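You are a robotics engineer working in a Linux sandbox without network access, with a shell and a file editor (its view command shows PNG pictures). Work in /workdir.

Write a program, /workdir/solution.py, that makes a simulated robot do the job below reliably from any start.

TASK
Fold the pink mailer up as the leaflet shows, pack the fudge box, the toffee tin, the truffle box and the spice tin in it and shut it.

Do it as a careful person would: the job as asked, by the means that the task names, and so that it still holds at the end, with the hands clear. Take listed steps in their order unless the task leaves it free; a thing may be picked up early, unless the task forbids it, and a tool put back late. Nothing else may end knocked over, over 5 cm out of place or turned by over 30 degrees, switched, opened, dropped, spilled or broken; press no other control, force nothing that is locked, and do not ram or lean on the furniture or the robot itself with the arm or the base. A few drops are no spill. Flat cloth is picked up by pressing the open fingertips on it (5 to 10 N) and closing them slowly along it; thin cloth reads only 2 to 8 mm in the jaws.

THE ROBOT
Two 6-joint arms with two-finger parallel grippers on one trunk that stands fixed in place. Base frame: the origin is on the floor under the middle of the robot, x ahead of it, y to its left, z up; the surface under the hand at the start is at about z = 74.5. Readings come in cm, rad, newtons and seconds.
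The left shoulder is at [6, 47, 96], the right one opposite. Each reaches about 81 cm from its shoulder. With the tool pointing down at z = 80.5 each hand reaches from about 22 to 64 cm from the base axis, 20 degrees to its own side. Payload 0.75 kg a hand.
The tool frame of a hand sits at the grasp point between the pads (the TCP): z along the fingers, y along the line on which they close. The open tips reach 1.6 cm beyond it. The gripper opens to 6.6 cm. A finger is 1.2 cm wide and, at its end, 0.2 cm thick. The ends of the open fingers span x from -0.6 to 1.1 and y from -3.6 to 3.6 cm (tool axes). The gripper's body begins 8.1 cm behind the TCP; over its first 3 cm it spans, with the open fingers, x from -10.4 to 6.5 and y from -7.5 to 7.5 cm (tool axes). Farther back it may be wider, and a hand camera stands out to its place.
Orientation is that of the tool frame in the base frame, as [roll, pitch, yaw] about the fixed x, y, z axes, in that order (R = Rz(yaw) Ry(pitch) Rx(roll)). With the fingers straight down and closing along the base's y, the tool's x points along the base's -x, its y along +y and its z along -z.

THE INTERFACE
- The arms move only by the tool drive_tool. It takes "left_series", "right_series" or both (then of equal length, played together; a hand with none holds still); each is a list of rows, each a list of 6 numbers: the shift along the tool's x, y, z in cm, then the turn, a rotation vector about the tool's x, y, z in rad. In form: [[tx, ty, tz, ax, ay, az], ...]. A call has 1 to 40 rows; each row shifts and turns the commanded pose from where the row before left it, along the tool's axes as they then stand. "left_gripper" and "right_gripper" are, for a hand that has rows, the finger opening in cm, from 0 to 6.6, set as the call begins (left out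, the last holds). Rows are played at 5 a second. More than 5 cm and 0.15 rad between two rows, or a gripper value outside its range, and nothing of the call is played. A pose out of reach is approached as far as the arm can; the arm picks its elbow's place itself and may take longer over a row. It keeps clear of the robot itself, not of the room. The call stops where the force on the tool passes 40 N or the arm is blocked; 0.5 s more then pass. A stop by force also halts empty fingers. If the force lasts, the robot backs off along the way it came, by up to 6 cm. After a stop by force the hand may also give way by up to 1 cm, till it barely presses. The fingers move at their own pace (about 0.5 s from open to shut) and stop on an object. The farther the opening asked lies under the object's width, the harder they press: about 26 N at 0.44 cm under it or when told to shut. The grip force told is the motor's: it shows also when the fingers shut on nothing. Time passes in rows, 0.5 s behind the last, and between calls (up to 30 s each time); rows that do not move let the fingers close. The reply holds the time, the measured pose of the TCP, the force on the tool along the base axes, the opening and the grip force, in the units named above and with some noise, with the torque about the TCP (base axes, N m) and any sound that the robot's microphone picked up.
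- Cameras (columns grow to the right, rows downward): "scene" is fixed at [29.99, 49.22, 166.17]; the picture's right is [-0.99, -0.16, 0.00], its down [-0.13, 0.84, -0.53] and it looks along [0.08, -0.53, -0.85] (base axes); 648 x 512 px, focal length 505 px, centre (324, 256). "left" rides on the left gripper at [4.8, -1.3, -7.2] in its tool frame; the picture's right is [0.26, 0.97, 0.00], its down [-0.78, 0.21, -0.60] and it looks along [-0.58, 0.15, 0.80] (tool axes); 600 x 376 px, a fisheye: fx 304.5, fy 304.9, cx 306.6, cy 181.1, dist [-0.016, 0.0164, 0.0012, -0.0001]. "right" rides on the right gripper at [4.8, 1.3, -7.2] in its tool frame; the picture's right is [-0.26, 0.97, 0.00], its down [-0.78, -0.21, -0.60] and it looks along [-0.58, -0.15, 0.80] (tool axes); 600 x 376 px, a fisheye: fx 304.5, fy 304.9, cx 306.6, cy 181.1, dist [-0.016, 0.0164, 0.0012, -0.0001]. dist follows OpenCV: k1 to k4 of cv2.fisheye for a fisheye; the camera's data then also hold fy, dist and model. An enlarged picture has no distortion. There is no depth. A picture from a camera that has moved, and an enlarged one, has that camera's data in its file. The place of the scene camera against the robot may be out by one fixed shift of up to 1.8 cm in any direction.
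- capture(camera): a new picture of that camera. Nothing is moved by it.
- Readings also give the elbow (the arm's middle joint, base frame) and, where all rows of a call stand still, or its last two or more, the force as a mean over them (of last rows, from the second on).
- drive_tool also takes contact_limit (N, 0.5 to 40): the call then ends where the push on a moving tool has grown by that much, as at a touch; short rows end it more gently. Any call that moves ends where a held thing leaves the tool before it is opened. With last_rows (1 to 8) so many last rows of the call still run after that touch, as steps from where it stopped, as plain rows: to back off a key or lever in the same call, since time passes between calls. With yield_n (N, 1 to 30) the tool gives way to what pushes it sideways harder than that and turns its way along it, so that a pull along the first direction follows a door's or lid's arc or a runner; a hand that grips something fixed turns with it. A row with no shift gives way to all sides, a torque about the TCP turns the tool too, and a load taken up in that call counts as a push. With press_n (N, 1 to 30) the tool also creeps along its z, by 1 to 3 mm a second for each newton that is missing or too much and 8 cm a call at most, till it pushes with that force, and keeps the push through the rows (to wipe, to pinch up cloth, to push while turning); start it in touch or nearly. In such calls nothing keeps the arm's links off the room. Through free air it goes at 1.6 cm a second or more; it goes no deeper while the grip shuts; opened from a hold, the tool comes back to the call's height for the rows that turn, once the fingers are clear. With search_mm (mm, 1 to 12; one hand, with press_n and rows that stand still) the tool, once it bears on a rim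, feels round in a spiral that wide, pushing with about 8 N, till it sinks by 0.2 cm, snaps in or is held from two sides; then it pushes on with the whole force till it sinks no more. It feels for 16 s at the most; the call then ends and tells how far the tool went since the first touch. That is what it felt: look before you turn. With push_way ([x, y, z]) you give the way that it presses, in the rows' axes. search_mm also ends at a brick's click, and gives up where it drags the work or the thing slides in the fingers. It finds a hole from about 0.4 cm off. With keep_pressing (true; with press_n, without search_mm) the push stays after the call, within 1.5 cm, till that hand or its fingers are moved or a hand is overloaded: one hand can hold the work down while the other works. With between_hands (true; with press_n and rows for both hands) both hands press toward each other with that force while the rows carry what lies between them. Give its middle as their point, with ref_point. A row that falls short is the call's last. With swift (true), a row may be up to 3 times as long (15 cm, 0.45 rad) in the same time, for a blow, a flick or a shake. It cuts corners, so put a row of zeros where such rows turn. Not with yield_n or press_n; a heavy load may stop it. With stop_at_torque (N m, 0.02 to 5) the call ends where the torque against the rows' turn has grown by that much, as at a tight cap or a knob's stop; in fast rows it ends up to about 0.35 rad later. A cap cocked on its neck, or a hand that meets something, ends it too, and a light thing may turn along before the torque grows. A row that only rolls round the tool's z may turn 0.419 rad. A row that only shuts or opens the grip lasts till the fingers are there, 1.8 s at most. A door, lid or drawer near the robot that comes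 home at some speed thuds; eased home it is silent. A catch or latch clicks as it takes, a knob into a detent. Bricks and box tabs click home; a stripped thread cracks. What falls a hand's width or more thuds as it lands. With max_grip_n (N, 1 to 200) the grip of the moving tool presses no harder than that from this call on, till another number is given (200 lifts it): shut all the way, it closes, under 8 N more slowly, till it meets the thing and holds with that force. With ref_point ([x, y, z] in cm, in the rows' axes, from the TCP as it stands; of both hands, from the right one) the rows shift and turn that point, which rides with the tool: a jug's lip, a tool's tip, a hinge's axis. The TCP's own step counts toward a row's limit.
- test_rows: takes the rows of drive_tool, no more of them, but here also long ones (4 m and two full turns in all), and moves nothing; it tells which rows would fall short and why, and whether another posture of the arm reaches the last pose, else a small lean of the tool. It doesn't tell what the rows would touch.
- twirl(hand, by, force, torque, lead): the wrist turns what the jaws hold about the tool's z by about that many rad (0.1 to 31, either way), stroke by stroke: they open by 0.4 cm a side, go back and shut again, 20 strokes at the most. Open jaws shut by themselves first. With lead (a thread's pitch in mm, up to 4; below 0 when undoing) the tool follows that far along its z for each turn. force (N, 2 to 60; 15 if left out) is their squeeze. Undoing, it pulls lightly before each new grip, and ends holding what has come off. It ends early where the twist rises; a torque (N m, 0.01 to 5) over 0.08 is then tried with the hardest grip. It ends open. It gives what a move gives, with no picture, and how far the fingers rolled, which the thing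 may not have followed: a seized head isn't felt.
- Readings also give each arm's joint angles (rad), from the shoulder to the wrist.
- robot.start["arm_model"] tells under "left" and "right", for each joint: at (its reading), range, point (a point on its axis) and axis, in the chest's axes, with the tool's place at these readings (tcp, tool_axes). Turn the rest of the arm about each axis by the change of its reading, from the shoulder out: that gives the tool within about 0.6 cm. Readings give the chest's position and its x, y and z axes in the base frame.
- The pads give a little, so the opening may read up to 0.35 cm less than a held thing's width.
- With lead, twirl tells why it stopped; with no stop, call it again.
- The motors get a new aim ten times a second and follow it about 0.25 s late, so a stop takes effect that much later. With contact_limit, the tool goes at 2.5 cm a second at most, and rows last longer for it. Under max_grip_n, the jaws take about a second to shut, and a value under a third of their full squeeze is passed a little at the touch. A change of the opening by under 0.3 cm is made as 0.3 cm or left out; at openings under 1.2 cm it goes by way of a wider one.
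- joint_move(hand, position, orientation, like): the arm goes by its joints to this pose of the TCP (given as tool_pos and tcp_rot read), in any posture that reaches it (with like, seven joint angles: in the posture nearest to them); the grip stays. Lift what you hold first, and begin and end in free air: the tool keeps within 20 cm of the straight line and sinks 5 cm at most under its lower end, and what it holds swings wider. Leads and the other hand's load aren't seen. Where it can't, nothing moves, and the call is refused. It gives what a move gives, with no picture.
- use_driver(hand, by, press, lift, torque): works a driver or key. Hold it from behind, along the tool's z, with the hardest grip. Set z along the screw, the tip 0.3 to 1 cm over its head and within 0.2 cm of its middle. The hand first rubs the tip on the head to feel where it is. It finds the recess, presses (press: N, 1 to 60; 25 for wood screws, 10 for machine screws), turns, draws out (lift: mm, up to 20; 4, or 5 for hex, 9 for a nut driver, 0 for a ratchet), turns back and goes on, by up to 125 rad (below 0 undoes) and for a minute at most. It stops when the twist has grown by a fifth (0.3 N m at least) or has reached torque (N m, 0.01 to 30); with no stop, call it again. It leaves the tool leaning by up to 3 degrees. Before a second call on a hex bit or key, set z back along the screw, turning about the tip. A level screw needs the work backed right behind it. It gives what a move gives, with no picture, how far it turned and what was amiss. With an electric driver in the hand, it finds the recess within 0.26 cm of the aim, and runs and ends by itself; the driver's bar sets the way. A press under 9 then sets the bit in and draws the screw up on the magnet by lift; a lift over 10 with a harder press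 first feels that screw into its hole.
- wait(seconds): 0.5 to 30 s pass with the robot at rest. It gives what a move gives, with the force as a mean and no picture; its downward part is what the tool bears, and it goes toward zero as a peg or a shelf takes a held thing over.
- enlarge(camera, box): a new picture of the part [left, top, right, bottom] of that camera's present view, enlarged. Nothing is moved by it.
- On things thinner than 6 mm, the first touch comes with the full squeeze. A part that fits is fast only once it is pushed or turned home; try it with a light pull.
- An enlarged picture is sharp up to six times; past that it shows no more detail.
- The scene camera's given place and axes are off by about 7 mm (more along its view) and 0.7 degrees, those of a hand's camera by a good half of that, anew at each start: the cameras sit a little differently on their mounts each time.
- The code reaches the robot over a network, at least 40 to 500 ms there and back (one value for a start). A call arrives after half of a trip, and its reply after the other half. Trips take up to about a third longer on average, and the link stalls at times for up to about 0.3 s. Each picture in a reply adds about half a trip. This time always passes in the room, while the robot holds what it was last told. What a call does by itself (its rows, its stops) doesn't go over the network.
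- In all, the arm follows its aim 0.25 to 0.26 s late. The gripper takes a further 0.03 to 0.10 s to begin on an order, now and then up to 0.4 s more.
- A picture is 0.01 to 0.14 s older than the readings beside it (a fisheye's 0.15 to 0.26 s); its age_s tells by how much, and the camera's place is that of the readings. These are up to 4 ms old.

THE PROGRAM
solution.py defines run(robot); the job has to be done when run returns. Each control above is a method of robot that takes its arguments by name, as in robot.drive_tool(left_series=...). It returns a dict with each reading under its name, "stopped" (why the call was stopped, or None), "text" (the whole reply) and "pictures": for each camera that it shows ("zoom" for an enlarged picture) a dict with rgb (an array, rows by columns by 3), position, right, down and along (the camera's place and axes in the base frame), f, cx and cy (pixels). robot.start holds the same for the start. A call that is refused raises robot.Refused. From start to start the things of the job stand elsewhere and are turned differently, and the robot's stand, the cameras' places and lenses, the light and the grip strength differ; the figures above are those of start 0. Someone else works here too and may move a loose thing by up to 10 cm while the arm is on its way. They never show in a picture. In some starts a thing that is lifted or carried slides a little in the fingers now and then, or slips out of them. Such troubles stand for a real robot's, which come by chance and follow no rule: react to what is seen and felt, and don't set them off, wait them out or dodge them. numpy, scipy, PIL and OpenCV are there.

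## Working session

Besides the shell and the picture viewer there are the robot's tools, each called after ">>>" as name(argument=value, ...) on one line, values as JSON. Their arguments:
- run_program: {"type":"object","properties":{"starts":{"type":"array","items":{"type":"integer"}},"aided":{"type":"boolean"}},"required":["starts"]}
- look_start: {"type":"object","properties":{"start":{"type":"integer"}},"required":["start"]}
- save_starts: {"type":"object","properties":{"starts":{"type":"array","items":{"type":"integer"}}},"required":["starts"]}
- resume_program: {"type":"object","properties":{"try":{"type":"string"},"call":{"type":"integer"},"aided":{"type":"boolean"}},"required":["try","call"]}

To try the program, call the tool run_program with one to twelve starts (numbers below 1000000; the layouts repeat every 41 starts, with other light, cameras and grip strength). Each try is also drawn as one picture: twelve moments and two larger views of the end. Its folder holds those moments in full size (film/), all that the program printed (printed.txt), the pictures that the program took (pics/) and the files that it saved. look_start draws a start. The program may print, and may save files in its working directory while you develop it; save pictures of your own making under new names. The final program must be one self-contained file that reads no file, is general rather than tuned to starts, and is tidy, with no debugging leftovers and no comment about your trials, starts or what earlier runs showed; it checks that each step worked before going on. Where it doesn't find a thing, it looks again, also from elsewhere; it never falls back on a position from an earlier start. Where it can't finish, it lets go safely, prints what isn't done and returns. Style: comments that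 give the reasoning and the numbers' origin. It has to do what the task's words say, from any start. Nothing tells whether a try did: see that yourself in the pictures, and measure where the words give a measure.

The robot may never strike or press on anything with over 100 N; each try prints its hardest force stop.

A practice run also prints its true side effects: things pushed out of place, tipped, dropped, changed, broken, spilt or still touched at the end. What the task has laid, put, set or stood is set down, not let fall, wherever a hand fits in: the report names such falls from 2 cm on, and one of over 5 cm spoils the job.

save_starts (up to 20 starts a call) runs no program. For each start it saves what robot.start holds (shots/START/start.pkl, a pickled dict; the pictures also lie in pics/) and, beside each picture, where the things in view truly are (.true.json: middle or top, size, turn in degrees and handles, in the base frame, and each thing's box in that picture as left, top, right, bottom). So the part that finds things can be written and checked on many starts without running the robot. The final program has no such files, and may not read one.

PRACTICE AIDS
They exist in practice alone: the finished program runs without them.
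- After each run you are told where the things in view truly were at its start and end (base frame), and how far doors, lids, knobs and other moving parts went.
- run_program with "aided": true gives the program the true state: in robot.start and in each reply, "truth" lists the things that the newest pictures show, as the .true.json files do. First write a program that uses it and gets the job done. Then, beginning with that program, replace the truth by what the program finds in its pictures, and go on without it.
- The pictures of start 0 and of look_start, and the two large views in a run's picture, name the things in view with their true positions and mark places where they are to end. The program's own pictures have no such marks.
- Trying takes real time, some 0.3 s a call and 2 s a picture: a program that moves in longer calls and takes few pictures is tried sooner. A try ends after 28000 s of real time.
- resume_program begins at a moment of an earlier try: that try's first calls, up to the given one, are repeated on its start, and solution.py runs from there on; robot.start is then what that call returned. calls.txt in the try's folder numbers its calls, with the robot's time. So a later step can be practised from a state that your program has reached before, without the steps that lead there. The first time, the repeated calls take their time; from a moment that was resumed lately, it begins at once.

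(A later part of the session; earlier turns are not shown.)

>>> resume_program(try="021_start5", call=24, aided=true)

```text
start 5: the program ran to its end; ended at 73 s after 40 calls; force stops 0; side effects: gift is still touched; picture: runs/025_start5/film.png
truly, at the start (base frame, cm): pink mailer middle [33.4, -2.4, 74.6], turned -93.0 degrees; fudge box middle [41.5, 40.4, 76.3], turned 143.0 degrees; pink mailer inside top [33.8, -2.4, 74.8], turned -93.0 degrees; toffee tin middle [35.6, 33.6, 76.3], turned 132.0 degrees; truffle box middle [34.4, -45.9, 76.3], turned 6.0 degrees; spice tin middle [34.0, -36.9, 76.3], turned -5.0 degrees; pink mailer left outer wall middle [34.2, 9.8, 74.6], turned to -0.0 degrees (shut 90.0, open 0.0); pink mailer left wall top middle [34.4, 13.1, 74.6], turned to 0.0 degrees (shut 90.0, open 0.0); pink mailer left inner wall middle [34.6, 16.2, 74.6], turned to 0.0 degrees (shut 90.0, open 0.0); pink mailer left front ear middle [25.7, 9.6, 74.6], turned to -0.0 degrees (shut 90.0, open 0.0); pink mailer left back ear middle [42.5, 8.6, 74.6], turned to 0.0 degrees (shut 90.0, open 0.0); pink mailer right inner wall middle [32.3, -21.0, 74.6], turned to 0.0 degrees (shut 90.0, open 0.0); pink mailer right wall top middle [32.5, -17.8, 74.6], turned to 0.0 degrees (shut 90.0, open 0.0); pink mailer front wall middle [24.9, -1.9, 74.6], turned to 0.0 degrees (shut 90.0, open 0.0); pink mailer back wall middle [42.0, -2.9, 74.6], turned to -0.0 degrees (shut 90.0, open 0.0); pink mailer right outer wall middle [32.7, -14.6, 74.6], turned to -0.0 degrees (shut 90.0, open 0.0)
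truly, at the end (base frame, cm): pink mailer middle [32.7, -2.1, 74.6], turned -89.0 degrees; fudge box middle [41.5, 40.4, 76.3], turned 143.0 degrees; pink mailer inside top [33.1, -2.1, 74.8], turned -89.0 degrees; toffee tin middle [35.6, 33.6, 76.3], turned 132.0 degrees; truffle box middle [34.4, -45.9, 76.3], turned 6.0 degrees; spice tin middle [34.0, -36.9, 76.3], turned -5.0 degrees; pink mailer right outer wall middle [32.8, -14.4, 74.7], turned to 0.0 degrees (shut 90.0, open 0.0); pink mailer right front ear middle [24.4, -13.7, 74.7], turned to 0.0 degrees (shut 90.0, open 0.0); pink mailer right wall top middle [32.9, -17.6, 74.7], turned to -0.0 degrees (shut 90.0, open 0.0); pink mailer front wall middle [24.2, -2.2, 74.7], turned to 0.1 degrees (shut 90.0, open 0.0); pink mailer right inner wall middle [32.9, -20.8, 74.7], turned to -0.0 degrees (shut 90.0, open 0.0); pink mailer right back ear middle [40.5, -13.5, 76.5], turned to 0.0 degrees (shut 90.0, open 0.0); pink mailer back wall middle [40.5, -2.0, 76.6], turned to 43.2 degrees (shut 90.0, open 0.0); pink mailer left inner wall middle [32.5, 16.6, 74.7], turned to 0.0 degrees (shut 90.0, open 0.0); pink mailer left wall top middle [32.5, 13.4, 74.7], turned to 0.1 degrees (shut 90.0, open 0.0); pink mailer left outer wall middle [32.5, 10.1, 74.7], turned to 0.1 degrees (shut 90.0, open 0.0)
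truly, parts that move: pink mailer left outer wall turns from 90 (shut) to 0 (open) degrees: -0 at the start, -0 to 1.1 on the way, 0.1 at the end; pink mailer left wall top turns from 90 (shut) to 0 (open) degrees: 0 at the start, 0 to 0.2 on the way, 0.1 at the end; pink mailer left inner wall turns from 90 (shut) to 0 (open) degrees: 0 at the start, 0 to 0.1 on the way, 0 at the end; pink mailer left front ear turns from 90 (shut) to 0 (open) degrees: -0 at the start, -0 to -0 on the way, 0 at the end; pink mailer left back ear turns from 90 (shut) to 0 (open) degrees: 0 at the start, 0 to 0 on the way, 0 at the end; pink mailer right inner wall turns from 90 (shut) to 0 (open) degrees: 0 at the start, 0 to 0 on the way, -0 at the end; pink mailer right wall top turns from 90 (shut) to 0 (open) degrees: 0 at the start, 0 to 0 on the way, -0 at the end; pink mailer front wall turns from 90 (shut) to 0 (open) degrees: 0 at the start, 0 to 0.1 on the way, 0.1 at the end
down 39.8 [ 0.47 22.29  0.39] [-16.  14.  21.] [[32.8, -2.1, 74.6] yaw 0 tilt 0] BW=43? LID=22?
in 42.6 [-1.63 20.85  0.43] [ 6.  2. -6.] [[32.7, -2.1, 74.6] yaw 1 tilt 0] BW=43? LID=22?
(0, 0, 0) 43.9 [-1.56 20.74  0.65] [ 12.   1. -10.] [[32.7, -2.1, 74.6] yaw 1 tilt 0] BW=43? LID=22? LOW=1
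(1, 1, 1) 45.1 [-1.47 19.82  1.76] [ 0.  2. -8.] [[32.7, -2.1, 74.6] yaw 1 tilt 0] BW=43? LID=22?
(3, 3, 3) 46.3 [-1.49 19.76  2.54] [-2.  2. -8.] [[32.7, -2.1, 74.6] yaw 1 tilt 0] BW=43? LID=22?
(6, 6, 6) 47.6 [-1.62 19.6   3.71] [-0.  2. -7.] [[32.7, -2.1, 74.6] yaw 1 tilt 0] BW=43? LID=22?
(9, 9, 9) 48.8 [-1.63 19.26  4.76] [-0.  2. -7.] [[32.7, -2.1, 74.6] yaw 1 tilt 0] BW=43? LID=22?
(10, 13, 13) 50.0 [-1.86 18.87  5.6 ] [-1.  1. -8.] [[32.7, -2.1, 74.6] yaw 1 tilt 0] BW=43? LID=22?
(10, 17, 17) 51.3 [-1.86 18.41  6.15] [-1.  2. -8.] [[32.7, -2.1, 74.6] yaw 1 tilt 0] BW=43? LID=22?
(10, 21, 21) 52.5 [-1.99 18.03  6.33] [-8.  9.  2.] [[32.7, -2.1, 74.6] yaw 1 tilt 0] BW=43? LID=22?
off 55.5 [ 0.   21.77  0.85] [-8.  6.  5.] [[32.7, -2.1, 74.6] yaw 1 tilt 0] BW=43? LID=22?
under 57.5 [-0.01 19.29  0.84] [-7.  6.  6.] [[32.7, -2.1, 74.6] yaw 1 tilt 0] BW=43? LID=22?
(20, 20, 20) 59.5 [-0.08 17.42  5.83] [ 8. -7. -8.] [[32.7, -2.1, 74.6] yaw 1 tilt 0] BW=43? LID=22?
(45, 20, 20) 61.3 [ 0.09 14.39  8.85] [-1.  2. -7.] [[32.7, -2.1, 74.6] yaw 1 tilt 0] BW=43? LID=22?
(70, 20, 20) 63.1 [-0.02 10.56  9.78] [-8.  9.  2.] [[32.7, -2.1, 74.6] yaw 1 tilt 0] BW=43 LID=22?
(90, 25, 25) 65.0 [0.01 6.6  9.32] [-7.  9.  3.] [[32.7, -2.1, 74.6] yaw 1 tilt 0] BW=43 LID=22?
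(95, 45, 45) 66.8 [0.1  4.68 6.69] [-6.  9.  4.] [[32.7, -2.1, 74.6] yaw 1 tilt 0] BW=43 LID=10
(95, 60, 60) 68.5 [0.02 5.12 4.6 ] [ 1. -2.  4.] [[32.7, -2.1, 74.6] yaw 1 tilt 0] BW=43 LID=10?
off 72.5 [-0.03 21.13 11.98] [ 9. -6. -5.] [[32.7, -2.1, 74.6] yaw 1 tilt 0] BW=43 LID=10?
```

```bash
cd /workdir; ls; cat dev/arm.py
```

```text
dev
pics
runs
shots
solution.py
start0
tools
from model import *
import re
from scipy.spatial import cKDTree
SIDES={'left':1,'right':-1}; OTHER={'left':'right','right':'left'}
def turn_vec(R): return Rot.from_matrix(R).as_rotvec()
def lean(s,tilt,az=90,roll=0): return rot(Z,s*(90-az))@rot(X,-s*tilt)@DOWN@rot(Z,s*roll)
def tip(side=0,g=0): return np.array([.25,side*(g/2+.06),1.6])
UPPER,BEND,FORE,HAND=30.585,.196,30.,19.98
LOW=np.array([-3.05,-1.82,.03,-3.05,.12,-3.05]); HIGH=np.array([3.05,1.22,3.11,3.05,2.2,3.05])
def spin(k,a):
    R=np.zeros(np.shape(a)+(3,3)); i,j=(k+1)%3,(k+2)%3
    R[...,k,k]=1; R[...,i,i]=R[...,j,j]=np.cos(a); R[...,j,i]=np.sin(a); R[...,i,j]=-np.sin(a); return R
def shoulder(s): return np.array([6.,47*s,96.])
def fk(s,q,joints=False):
    q=np.asarray(q); A=spin(2,q[...,0]); F=A@spin(1,q[...,1]+q[...,2])
    e=shoulder(s)+UPPER*(A@spin(1,q[...,1]+BEND))[...,2]; w=e+FORE*F[...,2]
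    R=F@spin(2,q[...,3])@spin(1,q[...,4])@spin(2,q[...,5]); p=w+HAND*R[...,2]
    return (p,R,e,w) if joints else (p,R)
def ik(s,p,R):
    d=p-HAND*R[...,2]-shoulder(s); r=np.hypot(d[...,0],d[...,1]); a=np.arctan2(d[...,1],d[...,0])
    c=(r**2+d[...,2]**2-UPPER**2-FORE**2)/(2*UPPER*FORE); e=np.arccos(np.clip(c,-1,1))
    b=np.arctan2(r,d[...,2])-np.arctan2(FORE*np.sin(e),UPPER+FORE*np.cos(e))
    W=np.swapaxes(spin(2,a)@spin(1,b+e),-1,-2)@R
    return np.stack([a,b-BEND,e+BEND,np.arctan2(W[...,1,2],W[...,0,2]),np.arccos(np.clip(W[...,2,2],-1,1)),np.arctan2(W[...,2,1],-W[...,2,0])],-1)
def margin(q):
    """least distance (rad) of a joint path to a limit, the straight wrist or the stretched elbow"""
    q=np.atleast_2d(q); m=min((q-LOW).min(),(HIGH-q).min(),q[:,2].min()-BEND-.15)
    return m if len(q)<2 or np.abs(np.diff(q,axis=0)).max()<2 else -1
def hand_balls(s,g):
    B=[]
    for sg in(1,-1):
        for d,xs,y,r in((1.2,(.2,),.35,.45),(2.4,(-.45,.6),.7,.55),(3.6,(-.9,.8),1.0,.7),(5,(-1.4,1.0),1.35,.9),(6.8,(-2,0,1.6),1.7,1.05),(8.3,(-1,1),1.7,1.1)):
            B+=[(x,sg*(g/2+y),1.6-d,r) for x in xs]
    B+=[(x,y,-8.7,1.6) for x in(-.8,.8) for y in np.linspace(-6.4,6.4,7)]
    B+=[(-9.3,y,-11.3,2.3) for y in(-.8,.8)]+[(-7.6,0,-12.7,2.5),(-4.5,0,-12.2,1.6),(5.3,-1.3*s,-8,1.5),(3.3,-s,-9,1.2),(0,0,-12,3.3),(0,0,-16,3.3),(0,0,-20,3.6)]
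    return np.array(B)
def arm_balls(s,q,g):
    p,R,e,w=fk(s,np.atleast_2d(q),True); B=hand_balls(s,g); f=np.linspace(.15,1,6)[:,None]
    return np.concatenate([p[:,None]+B[:,:3]@np.swapaxes(R,1,2),w[:,None]+f*(e-w)[:,None]],1),np.r_[B[:,3],np.full(6,4.)]
def panel_grid(step=.7):
    G={}
    for n in NAMES:
        poly=np.array(PANELS[n][3]); lo,hi=poly.min(0),poly.max(0)
        g=np.stack(np.meshgrid(*[np.linspace(a+.02,b-.02,int((b-a)/step)+2) for a,b in zip(lo,hi)]),-1).reshape(-1,2); g=np.r_[g[inside(poly,g)],poly]
        G[n]=np.c_[g,np.full(len(g),T/2)]
    return G
GRID=panel_grid()
def cloud(angs,skip=()):
    return np.vstack([GRID[n]@R.T+t for a in angs for n,(R,t) in frames(a).items() if n not in skip])
def between(a,b,step,turn):
    (p0,R0),(p,R)=a,b; w=turn_vec(R0.T@R); k=int(max(np.linalg.norm(p-p0)/step,np.linalg.norm(w)/turn)+1-1e-6) or 1
    return [(p0+(p-p0)*j/k,R0@Rot.from_rotvec(w*j/k).as_matrix()) for j in range(1,k+1)]
class Arm:
    def __init__(s,name,r):
        s.name=name; s.s=SIDES[name]
        s.lo=np.array([-3.5,-8,-13,-4.5,-2,-4])*1e-3; s.hi=np.array([3.5,30,4,4.5,8,4])*1e-3
        s.read(r); s.sync(); s.dp=np.zeros(3); s.dR=np.eye(3); s.g=s.open
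    def read(s,r):
        s.q=ik(s.s,np.array(r[s.name+'_tool_pos']),Rot.from_euler('xyz',r[s.name+'_tcp_rot']).as_matrix()); s.open=r[s.name+'_opening']
        s.F=np.array(r.get(s.name+'_mean force',r[s.name+'_wrist_force']))
    def sync(s): s.qc=s.q.copy(); s.qd=s.q.copy()
    def pose(s,q=None):
        p,R=fk(s.s,s.q if q is None else q); return p+s.dp,R@s.dR
    def ik(s,p,R): return ik(s.s,p-s.dp,R@s.dR.T)
    def line(s,poses,step=3.,start=None):
        last=s.pose(s.qd) if start is None else start; L=[]
        for pose,st in zip(poses,np.broadcast_to(step,len(poses))): L+=between(last,pose,st,.11); last=pose
        return s.ik(np.array([x[0] for x in L]),np.array([x[1] for x in L]))
STIFF=np.array([160,200,200,50,150,8.])
def loaded(s,Q,F,t):
    """aims at which the tool point t, held at the postures Q, pushes with the forces F"""
    at=lambda q:(lambda p,R:p+R@t)(*fk(s,q))
    J=(at(Q[:,None]+1e-5*np.eye(6))-at(Q)[:,None])*1e3
    return Q+(J*np.broadcast_to(F,(len(Q),3))[:,None]).sum(2)/STIFF
class Rig:
    def __init__(s,robot):
        s.robot=robot; s.r=robot.start; s.A={h:Arm(h,s.r) for h in SIDES}
        s.scene=robot.start['pictures'].get('scene') or s.cap('scene'); s.truth=robot.start.get("truth"); s.ang={n:0 for n in NAMES[1:]}; s.rng=np.random.default_rng(0)
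        s.tree=None
    cap=Bot.cap; zoom=Bot.zoom
    def play(s,paths,grip={},hold=1,learn=False,**kw):
        """paths: hand -> joint angles, one row each"""
        n=max(len(q) for q in paths.values())+hold; plan={}; runs={}
        for h,Q in paths.items():
            a=s.A[h]
            if margin(np.r_[[a.qd],Q])<-.07 or (Q[:,2]<BEND+.01).any(): raise RuntimeError(f'{h} cannot reach {Q.min(0)} {Q.max(0)}')
            q=a.qd; o=a.qc-q; L=[]; run=np.zeros(6)
            for q2 in list(Q)+[Q[-1]]*(n-len(Q)):
                d=q2-q; o=np.clip(o+12*d,-a.hi,-a.lo); run=np.where(run*d>=0,run+d,d); q=q2; L.append((q,q+o))
            plan[h]=L; runs[h]=run
        seq={h:[] for h in paths}; prev={h:fk(s.A[h].s,s.A[h].qc) for h in paths}
        for i in range(n):
            tgt={h:fk(s.A[h].s,plan[h][i][1]) for h in paths}
            k=max(len(between(prev[h],tgt[h],4.9,.148)) for h in paths)
            for h in paths:
                (p0,R0),(p,R)=prev[h],tgt[h]; w=turn_vec(R0.T@R)
                for j in range(1,k+1):
                    pj,Rj=p0+(p-p0)*j/k,R0@Rot.from_rotvec(w*j/k).as_matrix(); pp,Rp=prev[h]
                    seq[h].append(([float(x) for x in np.r_[Rp.T@(pj-pp),turn_vec(Rp.T@Rj)]],plan[h][i])); prev[h]=(pj,Rj)
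        N=len(seq[h])
        for a0 in range(0,N,40):
            args=dict(kw)
            for h in paths:
                args[h+'_series']=[x[0] for x in seq[h][a0:a0+40]]
                if h in grip: args[h+'_gripper']=s.A[h].g=grip[h]
            s.r=s.robot.drive_tool(**args)
            for a in s.A.values(): a.read(s.r)
            extra=[l for l in s.r['text'].split('\n') if not re.match(r'(stops so far|clock|left_|right_|chest|left joints|right joints)',l)]
            if extra: print('   NOTE',s.r['clock'],extra)
            for h in paths: a=s.A[h]; a.qd,a.qc=seq[h][min(N,a0+40)-1][1]
            if s.r['stopped']:
                for h in paths: s.A[h].sync()
                return False
        if learn:
            for h in paths:
                a=s.A[h]; e=a.q-a.qc; run=runs[h]
                a.lo=np.where(run>.02,a.lo+.5*np.clip(e-a.lo,-.01,.01),a.lo); a.hi=np.where(run<-.02,a.hi+.5*np.clip(e-a.hi,-.01,.01),a.hi); a.hi=np.maximum(a.hi,a.lo); a.qd=a.q.copy()
        return True
    def stroke(s,h,poses,step=1.,grip=None,**kw):
        return s.play({h:s.A[h].line(poses,step)},{} if grip is None else {h:grip},**kw)
    def gaps(s,h,Q,g,tree,other=True):
        """clearance (cm) at each posture: of the card, the furniture and the other arm"""
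        a=s.A[h]; P,r=arm_balls(a.s,Q,g); P=P+a.dp
        d=np.minimum(tree.query(P,distance_upper_bound=12)[0],P[...,2]-74.5)
        d=np.minimum(d,np.hypot(np.maximum(P[...,0]-18.3,0),np.maximum(P[...,2]-81.4,0)))
        if other:
            o=s.A[OTHER[h]]; Po,ro=arm_balls(o.s,o.q,o.g)
            d=np.minimum(d,(np.linalg.norm(P[:,:,None]-Po[0]-o.dp,axis=3)-ro).min(2)-1)
        return (d-r).min(1)
    def joint_line(s,h,qs):
        Q=[]
        for q0,q1 in zip(qs,qs[1:]):
            f=np.linspace(0,1,41)[:,None]; L=q0+f*(q1-q0); p,R=fk(s.A[h].s,L)
            c=np.max([np.linalg.norm(np.diff(p,axis=0),axis=1)/4.2,np.linalg.norm(turn_vec(np.swapaxes(R[:-1],1,2)@R[1:]),axis=1)/.135,np.full(40,np.abs(q1-q0).max()/40/.2)],0)
            c=np.r_[0,np.cumsum(c)]; Q+=list(q0+np.interp(np.linspace(0,c[-1],int(c[-1])+2)[1:],c,f[:,0])[:,None]*(q1-q0))
        return np.array(Q)
    def route(s,h,goal,g,room=2.5):
        a=s.A[h]; ends=np.array([a.q,goal]); e=s.gaps(h,ends,g,s.tree)-.3; pe,Re=fk(a.s,ends)
        def ok(Q):
            Q=np.r_[(Q+np.r_[[a.q],Q[:-1]])/2,Q]; p=fk(a.s,Q)[0]
            need=np.minimum(room,(e+.15*np.linalg.norm(p[:,None]-pe,axis=2)).min(1)); return (s.gaps(h,Q,g,s.tree)>=need).all()
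        C=[s.joint_line(h,ends)]
        if ok(C[0]): return C[0]
        for i in range(300):
            out=[a.ik(p+a.dp-R[:,2]*s.rng.uniform(0,8)+Z*s.rng.uniform(0,8+i/15)+s.rng.normal(size=3)*i/60*[1,1,0],R@a.dR) for p,R in zip(pe,Re)]
            if min(margin(q) for q in out)>0: C.append(s.joint_line(h,[a.q]+[out[:1],out[1:],out][i%3]+[goal]))
        for Q in sorted(C[1:],key=len):
            if ok(Q): return Q
        raise RuntimeError(f'no way for {h}; ends {e}')
    def travel(s,h,pose,grip=None):
        a=s.A[h]; g=a.g if grip is None else grip; goal=a.ik(*pose)
        if margin(goal)<0: raise RuntimeError(f'{h} goal {goal}')
        return s.play({h:s.route(h,goal,max(g,a.g))},{h:g},learn=True)
SHORT={'left':'L','right':'R','outer wall':'OW','wall top':'WT','inner wall':'IW','front ear':'FE','back ear':'BE','lid wing':'WG','front wall':'FW','back wall':'BW','lid':'LID','tuck flap':'TF'}
def short(n):
    n=n[12:]
    if n in SHORT: return SHORT[n]
    s,_,r=n.partition(' '); return SHORT.get(s,s)+SHORT.get(r,r)
class Dev(Rig):
    """development only: state from the truth"""
    def key(s): return f"/workdir/dev/states/{s.r['clock']}_{s.r['left_tool_pos'][0]}_{s.r['right_tool_pos'][1]}.pkl"
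    def __init__(s,robot):
        s.robot=robot; s.r=robot.start
        if s.r['clock']>0:
            val=lambda f:np.array(os.path.basename(f)[:-4].split('_'),float); f=min(os.listdir('/workdir/dev/states'),key=lambda f:np.abs((val(f)-val(s.key()))*[.3,1,1]).sum())
            s.__dict__.update(pickle.load(open('/workdir/dev/states/'+f,'rb'))); s.robot=robot; s.zoom(s.O+2*Z,20); s.absorb()
        else: Rig.__init__(s,robot); s.absorb()
    def play(s,*a,**k):
        ok=Rig.play(s,*a,**k)
        if 'Mock' not in str(type(s.robot)): pickle.dump({k:v for k,v in s.__dict__.items() if k not in('robot','tree')},open(s.key(),'wb'))
        return ok
    def absorb(s):
        for t in s.truth or []:
            if t['name']=='pink mailer': s.O,s.M=mailer([t]); s.info=f"[{t['centre']} yaw {t['yaw']+90:.0f} tilt {t['tilt']}]"
            elif 'now' in t: s.ang[short(t['name'])]=t['now']
        s.tree=cKDTree(s.O+cloud([s.ang])@s.M.T)
    def at(s,P,R,t): return (s.O+s.M@(np.array(P,float)-R@t),s.M@R)
    def where(s,h,t): p,R=s.A[h].pose(); return s.M.T@(p+R@t-s.O)
    def on(s,n,ang,P): R,t=frames(ang)[n]; return R@np.array(P,float)+t
    def look(s,tag,h=None,t=None,cam='zoom',P=(2,0,6),rad=20,keep=False):
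        if cam=='zoom': s.zoom(s.O+s.M@np.array(P,float),rad)
        else: s.cap(cam)
        O,M=s.O,s.M; s.absorb(); seen={short(t['name']) for t in s.truth}
        if keep: s.O,s.M=O,M
        print(tag,s.r['clock'],*((s.where(h,t),s.A[h].F.round()) if h else ()),s.info,' '.join(f"{k}={v:.0f}{'' if k in seen else '?'}" for k,v in s.ang.items() if abs(v)>1))
```

```bash
cd /workdir; cat dev/model.py dev/lib.py; cat solution.py; cat tools/dry.py
```

```text
from lib import *
from scipy.ndimage import map_coordinates
T=0.3
def mirror(poly): return [(u,-v) for u,v in poly[::-1]]
def both(half): return half+mirror(half)
EAR=[(6.0,9.0),(11.27,9.0),(11.09,11.77),(9.69,14.23),(6.4,14.23),(6.0,13.83)]
LEFT={ # name: parent, hinge point (u,v), outward direction (u,v), outline, hinge edges omitted by rule
 'OW':('base',(0,9.3),(0,1),[(-5.65,9.3),(5.65,9.3),(5.82,9.9),(5.82,15.1),(-5.82,15.1),(-5.82,9.9)]),
 'WT':('OW',(0,15.1),(0,1),[(-5.4,15.1),(5.4,15.1),(5.37,15.8),(-5.37,15.8)]),
 'IW':('WT',(0,15.8),(0,1),[(-5.37,15.8),(5.37,15.8),(5.08,21.35),(4.0,21.35),(2.0,21.35),(-2.0,21.35),(-4.0,21.35),(-5.08,21.35)]),
 'BE':('BW',(0,9.0),(0,1),EAR),
 'FE':('FW',(0,9.0),(0,1),[(-u,v) for u,v in EAR[::-1]]),
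 'WG':('LID',(0,8.15),(0,1),[(11.75,8.15),(21.75,8.15),(20.08,13.05),(16.4,13.05),(15.0,12.25),(13.8,11.4),(12.9,10.57),(12.25,9.75),(11.85,8.93)]),
}
PANELS={'base':(None,None,None,both([(5.65,9.3),(-5.65,9.3)])),
 'FW':('base',(-5.65,0),(-1,0),both([(-5.65,9.0),(-11.48,9.0),(-11.48,1.05),(-10.74,.74),(-10.43,.01)])),
 'BW':('base',(5.65,0),(1,0),both([(11.5,9.0),(5.65,9.0)])),
 'LID':('BW',(11.5,0),(1,0),both([(22.42,8.15),(11.5,8.15)])),
 'TF':('LID',(22.42,0),(1,0),both([(27.65,5.6),(27.48,6.4),(27.0,7.1),(26.3,7.57),(25.5,7.73),(22.42,7.73)]))}
for side,sg in(('L',1),('R',-1)):
    for n,(par,hp,d,poly) in LEFT.items():
        PANELS[side+n]=(side+par if par in LEFT else par,(hp[0],sg*hp[1]),(d[0],sg*d[1]),poly if sg>0 else mirror(poly))
SLOTS=[[(a*1.8,b*8.42),(a*4.16,b*8.42),(a*4.16,b*8.89),(a*1.8,b*8.89)] for a in(1,-1) for b in(1,-1)]
NAMES=list(PANELS)
def inside(poly,pts):
    poly=np.asarray(poly); a=poly[None]; b=np.roll(poly,-1,0)[None]; x=pts[:,:1]; y=pts[:,1:2]
    with np.errstate(divide='ignore',invalid='ignore'):
        hit=((a[...,1]>y)!=(b[...,1]>y))&(x<a[...,0]+(y-a[...,1])*(b[...,0]-a[...,0])/(b[...,1]-a[...,1]))
    return hit.sum(1)%2==1
def frames(ang):
    F={'base':(np.eye(3),np.zeros(3))}
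    for n in NAMES[1:]:
        par,hp,d,_=PANELS[n]; Q=rot([d[1],-d[0],0],ang.get(n,0.)); h=np.array([hp[0],hp[1],T/2]); R,t=F[par]
        F[n]=(R@Q,t+R@(h-Q@h))
    return F
def edge_samples(step=.35):
    S=[]
    for k,n in enumerate(NAMES):
        polys=[(PANELS[n][3],1)]+([(s,-1) for s in SLOTS] if n=='base' else [])
        for poly,sg in polys:
            p=np.array(poly,float); q=np.roll(p,-1,0); sg*=np.sign((p[:,0]*q[:,1]-p[:,1]*q[:,0]).sum())
            for a,b in zip(p,q):
                L=np.linalg.norm(b-a); t=(b-a)/L; o=sg*np.array([t[1],-t[0]])
                if L<.4: continue
                m=max(1,int(L/step))
                for s in (np.arange(m)+.5)/m:
                    x=a+(b-a)*s
                    if n[1:]=='IW' and abs(x[1])>21.3 and 1.9<abs(x[0])<4.1: continue
                    hinge=any(inside(PANELS[j][3],(x+.05*o)[None])[0] for j in NAMES if j!=n)
                    if not hinge: S.append([k,*x,*t,*o])
    return np.array(S)
EDGE=edge_samples()
def edges3d(ang,eye,F=None,sel=None):
    """outline of the face that each panel shows to the eye: points, tangents, outward directions"""
    F=F or frames(ang); E=EDGE if sel is None else EDGE[sel]; k=E[:,0].astype(int)
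    R=np.array([F[n][0] for n in NAMES]); t=np.array([F[n][1] for n in NAMES])
    h=np.einsum('ki,ki->k',eye-t,R[:,:,2])
    loc=np.c_[E[:,1:3],np.where(h>T/2,T,0)[k]]
    P=np.einsum('nij,nj->ni',R[k],loc)+t[k]
    return P,np.einsum('nij,nj->ni',R[k][:,:,:2],E[:,3:5]),np.einsum('nij,nj->ni',R[k][:,:,:2],E[:,5:7])
def hits(F,eye,P):
    """for each panel, the share of the way from the eye to each point at which the ray meets it (inf if not)"""
    out=np.full((len(NAMES),len(P)),np.inf)
    for k,n in enumerate(NAMES):
        R,t=F[n]; e=(eye-t)@R; q=(P-t)@R; w=T if e[2]>T/2 else 0
        with np.errstate(divide='ignore',invalid='ignore'): s=(w-e[2])/(q[:,2]-e[2])
        x=e[:2]+s[:,None]*(q[:,:2]-e[:2]); ok=(s>0)&inside(PANELS[n][3],np.nan_to_num(x))
        out[k,ok]=s[ok]
    return out
def moved(c,R,t):
    """the camera c as seen in a frame whose pose in the base frame is R, t"""
    c=dict(c); c['position']=R.T@(np.array(c['position'])-t)
    for a in('right','down','along'): c[a]=R.T@np.array(c[a])
    return c
def nudged(c,x,about):
    c=dict(c); Q=Rot.from_rotvec(x[3:6]).as_matrix(); c['position']=about+Q@(c['position']-about)+x[:3]
    for a in('right','down','along'): c[a]=Q@c[a]
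    return c
def pinkness(rgb,sigma=.8):
    a=np.log(cv2.GaussianBlur(rgb.astype(np.float32),(0,0),sigma)+25); return a[...,0]+a[...,2]-2*a[...,1],a.mean(2)
def draw(c,ang,im=None,col=(0,255,0),sc=1):
    im=cv2.resize(c['rgb'][:,:,::-1],None,fx=sc,fy=sc) if im is None else im
    F=frames(ang); P,_,_=edges3d(ang,c['position'],F); H=hits(F,c['position'],P); H[EDGE[:,0].astype(int),np.arange(len(P))]=np.inf
    for p in project(c,P[H.min(0)>.995]): cv2.circle(im,(int(p[0]*sc*4-2),int(p[1]*sc*4-2)),3,col,-1,shift=2)
    return im
def fit_flat(c,about,ranges=(40,30,20,12,8,5,3,3),ang={}):
    m,lum=pinkness(c['rgb']); Hh,Ww=m.shape; x=np.zeros(6); c0=c
    for r in ranges:
        c=nudged(c0,x,about); P,Tn,On=edges3d(ang,c['position']); p=project(c,P)
        t=project(c,P+.05*Tn)-p; n=np.c_[t[:,1],-t[:,0]]; n/=np.linalg.norm(n,axis=1)[:,None]; n*=np.sign(((project(c,P+.05*On)-p)*n).sum(1))[:,None]
        ok=(p[:,0]>3)&(p[:,0]<Ww-3)&(p[:,1]>3)&(p[:,1]<Hh-3)
        if r>8: ok&=(hits(frames(ang),c['position'],P+On*.6).min(0)==np.inf)
        s=np.arange(-r-2,r+2.1,.5); Q=p[ok,None]+s[None,:,None]*n[ok,None]-.5
        v=map_coordinates(m,[Q[...,1],Q[...,0]],order=1,mode='nearest'); l=map_coordinates(lum,[Q[...,1],Q[...,0]],order=1,mode='nearest')
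        g=(v[:,:-4]-v[:,4:])*(np.minimum(l[:,:-4],np.roll(l,-6,1)[:,4:])>4.5)*(v[:,:-4]>.05); s=s[2:-2]
        k=(g*np.exp(-.5*(s/r)**2)).argmax(1); i=np.arange(len(k)); w=np.clip(g[i,k]/.1,0,1)*(g[i,k]>.03)
        kk=np.clip(k,1,len(s)-2); a,b_,d=g[i,kk-1],g[i,kk],g[i,kk+1]; off=s[kk]+.25*np.clip((a-d)/np.minimum(a-2*b_+d,-1e-6),-1,1)
        J=np.stack([((project(nudged(c0,x+1e-4*e,about),P[ok])-p[ok])*n[ok]).sum(1)/1e-4 for e in np.eye(6)],1)
        pr=np.diag(1/np.array([.7,.7,.7,.07,.07,.07])**2); dx=np.zeros(6); sg=max(.5,r/5)
        for it in range(6):
            res=off-J@dx; ww=w/(1+(res/(sg*(3 if it<2 else 1)))**2)/sg**2/6
            dx=np.linalg.solve(J.T@(J*ww[:,None])+pr,J.T@(ww*off)-pr@x)
        x=x+dx
    return nudged(c0,x,about),x,int(((np.abs(res)<1)&(w>0)).sum()),np.median(np.abs(res[w>0]))
import numpy as np, json, os, time, cv2, pickle
from scipy.spatial.transform import Rotation as Rot
np.set_printoptions(precision=2,suppress=True,linewidth=160)
def unit(v):
    v=np.asarray(v,float); return v/np.linalg.norm(v)
def axes(z,x=None,y=None):
    z=unit(z)
    if x is not None:
        x=unit(np.asarray(x,float)-z*np.dot(x,z)); y=np.cross(z,x)
    else:
        y=unit(np.asarray(y,float)-z*np.dot(y,z)); x=np.cross(y,z)
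    return np.c_[x,y,z]
def rot(axis,deg): return Rot.from_rotvec(unit(axis)*np.radians(deg)).as_matrix()
def project(c,P):
    q=(np.atleast_2d(P)-np.array(c['position']))@np.array([c['right'],c['down'],c['along']]).T
    if c.get('model')=='fisheye':
        r=np.hypot(q[:,0],q[:,1]); th=np.arctan2(r,q[:,2]); k=c['dist']
        s=th*(1+k[0]*th**2+k[1]*th**4+k[2]*th**6+k[3]*th**8)/np.maximum(r,1e-9)
        return np.c_[c['cx']+c['f']*q[:,0]*s,c['cy']+c['fy']*q[:,1]*s]
    return np.c_[c['cx']+c['f']*q[:,0]/q[:,2],c['cy']+c['f']*q[:,1]/q[:,2]]
class Bot:
    def __init__(s,robot):
        s.robot=robot; s.r=robot.start; s.cmd={h:s.pose(h) for h in('left','right')}
        s.scene=robot.start['pictures'].get('scene') or s.cap('scene')
    def pose(s,h): return np.array(s.r[h+'_tool_pos']),Rot.from_euler('xyz',s.r[h+'_tcp_rot']).as_matrix()
    def force(s,h): return np.array(s.r.get(h+'_mean force',s.r[h+'_wrist_force']))
    def cap(s,c):
        r=s.robot.capture(camera=c); s.truth=r.get('truth'); return r['pictures'][c]
    def zoom(s,P,rad):
        p=project(s.scene,P)[0]; w=rad*s.scene['f']/np.linalg.norm(np.array(P)-s.scene['position'])
        b=[max(0,p[0]-w*1.26),max(0,p[1]-w),min(648,p[0]+w*1.26),min(512,p[1]+w)]
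        r=s.robot.enlarge(camera='scene',box=[int(x) for x in b]); s.truth=r.get('truth'); return r['pictures']['zoom']
    def drive(s,paths,grip={},step=3.,turn=.12,hold=1,**kw):
        """paths: hand -> list of (p,R) way points, the same number for each hand"""
        poses={h:[] for h in paths}; n=len(next(iter(paths.values())))
        last=dict(s.cmd)
        for i in range(n):
            k=1
            for h in paths:
                p,R=paths[h][i]; p0,R0=last[h]
                k=max(k,int(np.ceil(max(np.linalg.norm(p-p0)/step,np.linalg.norm(Rot.from_matrix(R0.T@R).as_rotvec())/turn)-1e-6)))
            for h in paths:
                p,R=paths[h][i]; p=np.array(p,float); p0,R0=last[h]; w=Rot.from_matrix(R0.T@R).as_rotvec()
                poses[h]+=[(p0+(p-p0)*j/k,R0@Rot.from_rotvec(w*j/k).as_matrix()) for j in range(1,k+1)]
                last[h]=(p,R)
        for h in paths: poses[h]+=[poses[h][-1]]*hold
        N=len(poses[h])
        for a in range(0,N,40):
            args=dict(kw)
            for h in paths:
                rows=[]; p0,R0=s.cmd[h]
                for p,R in poses[h][a:a+40]:
                    rows.append([float(x) for x in np.r_[R0.T@(p-p0),Rot.from_matrix(R0.T@R).as_rotvec()]]); p0,R0=p,R
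                args[h+'_series']=rows
                if h in grip: args[h+'_gripper']=grip[h]
            s.r=s.robot.drive_tool(**args); s.truth=s.r.get('truth')
            if 'sound' in s.r['text'] or 'hear' in s.r['text']: print('   SOUND',[l for l in s.r['text'].split('\n') if 'sound' in l or 'hear' in l])
            if s.r['stopped']:
                import re
                m=re.search(r'row (\d+)',s.r['stopped']); i=a+int(m.group(1))-1 if m else min(N,a+40)-1
                if 'changed by as much' not in s.r['stopped']: print('   STOP',s.r['stopped'])
                for h in paths:
                    i=min(i,N-1); p,R=poses[h][i]; p0=poses[h][i-1][0] if i>a else s.cmd[h][0]
                    d=p-p0
                    if np.linalg.norm(d)>1e-6:
                        d=unit(d); p=p+d*np.dot(s.pose(h)[0]-p,d)
                    s.cmd[h]=(p,R)
                return False
            for h in paths: s.cmd[h]=poses[h][min(N,a+40)-1]
        return True
    def go(s,h,p=None,R=None,grip=None,**kw):
        p=s.cmd[h][0] if p is None else np.array(p,float); R=s.cmd[h][1] if R is None else R
        return s.drive({h:[(p,R)]},{} if grip is None else {h:grip},**kw)
    def by(s,h,d,**kw): return s.go(h,s.cmd[h][0]+np.array(d,float),**kw)
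    def show(s,h,tag=''):
        p,R=s.pose(h); print(f"{tag} t={s.r['clock']} {h} p={p} err={p-s.cmd[h][0]} rerr={np.degrees(Rot.from_matrix(R@s.cmd[h][1].T).as_rotvec())} F={s.force(h)} open={s.r[h+'_opening']}")
    def angles(s):
        o=[]
        for t in s.truth or []:
            if t['name']=='pink mailer': o.append(f"[{t['centre']} yaw {t['yaw']} tilt {t['tilt']}]")
            elif 'now' in t and abs(t['now'])>.5: o.append(''.join(w[0] for w in t['name'].split()[2:]).upper()+f"={t['now']}")
        return ' '.join(o)
def mailer(truth):
    t=[t for t in truth if t['name']=='pink mailer'][0]
    return np.array([t['centre'][0],t['centre'][1],74.5]),rot([0,0,1],t['yaw']+90)
TIP=np.array([0.25,0,1.6])
DOWN=np.diag([-1.,1,-1])
X,Y,Z=np.eye(3)
class Chain:
    def __init__(s,m,chest):
        s.q0=np.array(m['at']); s.pt=np.array(m['point'])+chest; s.ax=np.array(m['axis']); s.tcp=np.array(m['tcp'])+chest
        u,_,vt=np.linalg.svd(np.array(m['tool_axes']).T); s.R0=u@vt; s.use=[0,1,3,4,5,6]; s.range=np.array(m['range'])[s.use]
    def fk(s,q):
        R=np.eye(3); t=np.zeros(3); P=[];A=[]
        for k,j in enumerate(s.use):
            P.append(R@s.pt[j]+t); A.append(R@unit(s.ax[j]))
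            Q=Rot.from_rotvec(unit(s.ax[j])*(q[k]-s.q0[j])).as_matrix()
            t=t+R@(s.pt[j]-Q@s.pt[j]); R=R@Q
        p=R@s.tcp+t; A=np.array(A); P=np.array(P)
        return p,R@s.R0,np.r_[np.cross(A,p-P).T,A.T]
    def ik(s,p,R,q):
        q=np.array(q,float)
        for i in range(40):
            p1,R1,J=s.fk(q); e=np.r_[p-p1,20*Rot.from_matrix(R@R1.T).as_rotvec()]; J[3:]*=20
            if np.abs(e).max()<1e-3: break
            d=np.linalg.solve(J.T@J+.05*np.eye(6),J.T@e); q=np.clip(q+d/max(1,np.abs(d).max()/.4),s.range[:,0],s.range[:,1])
        return q,np.linalg.norm(e)
import sys; sys.path.insert(0,'/workdir/dev')
from arm import *
def run(robot):
    b=Dev(robot); at=b.at; L,Rt=b.A['left'],b.A['right']; t=tip(1,6.6)
    def look(tag): b.look(tag,'left',t,P=(0,13,4),rad=10,keep=True)
    Rl=lean(1,39,90,0); C=np.array([0,21.4,0]); F=np.array([0,-8,0])
    S=C+[.6,.9,0]
    b.travel('left',at(S+3*Z,Rl,t)); b.stroke('left',[at(S+.8*Z,Rl,t),at(S-.05*Z,Rl,t)],[1,.4]); z=b.where('left',t)[2]; look('down')
    q=loaded(1,L.q[None],-6*Z,t)[0]; Q=q-np.outer(np.linspace(0,.075,8),np.eye(6)[0])
    b.play({'left':Q}); look('in'); C=b.where('left',t); z=C[2]; C[2]=0; d=C-[0,21.35,0]; C=C-d*Y
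    A=lambda *a:dict(zip(('LOW','LWT','LIW'),a))
    for a in ((0,0,0),(1,1,1),(3,3,3),(6,6,6),(9,9,9),(10,13,13),(10,17,17),(10,21,21)):
        p,R=at(b.on('LIW',A(*a),C)+z*Z+d*Y,rot(X,sum(a)*.3)@Rl,t); b.play({'left':loaded(1,L.ik(p,R)[None],b.M@rot(X,sum(a)*.7)@F-Z*4*(a[0]==0),t)},hold=0); look(a)
    P=b.where('left',t); b.stroke('left',[at(P+[0,2.5,1.5],rot(X,12)@Rl,t),at((0,23,1.5),Rl,t),at((0,22,z+.3),Rl,t)],[1.5,2,.7]); look('off')
    b.stroke('left',[at((0,19.5,z+.3),Rl,t)],.8); look('under')
    Rs=lean(1,50,90,0)
    for a in((20,20,20),(45,20,20),(70,20,20),(90,25,25),(95,45,45),(95,60,60)):
        b.stroke('left',[at(b.on('LIW',A(*a),(0,19.3,-.3)),Rs,t)],1.5,grip=6.6); look(a)
    P=b.where('left',t); b.stroke('left',[at(P+[0,6,7],Rs,t),at(P+[0,16,7],Rs,t)],1.5); look('off')
# kinematic dry run: dry.py START|state.pkl  (no physics; catches reach and coding errors)
import sys,pickle,json,runpy,glob,numpy as np
from scipy.spatial.transform import Rotation as Rot
class Mock:
    class Refused(Exception): pass
    def __init__(s,k):
        if k[0]=='t':  # tCLOCK: the newest saved state at that time
            import os; d=pickle.load(open(max(glob.glob(f'/workdir/dev/states/{k[1:]}_*'),key=os.path.getmtime),'rb')); s.start={**d['r'],'truth':d['truth'],'pictures':{}}
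        else:
            s.start=pickle.load(open(f'/workdir/shots/{k}/start.pkl','rb')); tr={}
            for f in glob.glob(f'/workdir/shots/{k}/pics/*.true.json'):
                d=json.load(open(f))
                for t in (d if isinstance(d,list) else d['things']): tr[t['name']]=t
            s.start['truth']=list(tr.values())
        s.r={**s.start,'text':'clock','stopped':None}; s.pics=pickle.load(open('/workdir/shots/5/start.pkl','rb'))['pictures']; s.pics.update(s.start['pictures'])
    def drive_tool(s,**k):
        s.r=dict(s.r)
        for h in('left','right'):
            if h+'_series' in k:
                p=np.array(s.r[h+'_tool_pos']); R=Rot.from_euler('xyz',s.r[h+'_tcp_rot']).as_matrix(); n=len(k[h+'_series'])
                for row in k[h+'_series']: p=p+R@row[:3]; R=R@Rot.from_rotvec(row[3:]).as_matrix()
                s.r[h+'_tool_pos']=list(p); s.r[h+'_tcp_rot']=list(Rot.from_matrix(R).as_euler('xyz'))
                if h+'_gripper' in k: s.r[h+'_opening']=k[h+'_gripper']
        s.r['clock']=round(s.r['clock']+n/5+.8,1); return s.r
    def wait(s,seconds): return s.r
    def capture(s,camera): return {**s.r,'pictures':s.pics}
    def enlarge(s,camera,box): return {**s.r,'pictures':{'zoom':s.pics[camera]}}
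import os; os.chdir('/tmp'); m=Mock(sys.argv[1]); runpy.run_path('/workdir/solution.py')['run'](m); print('dry ok',m.r['clock'])
```

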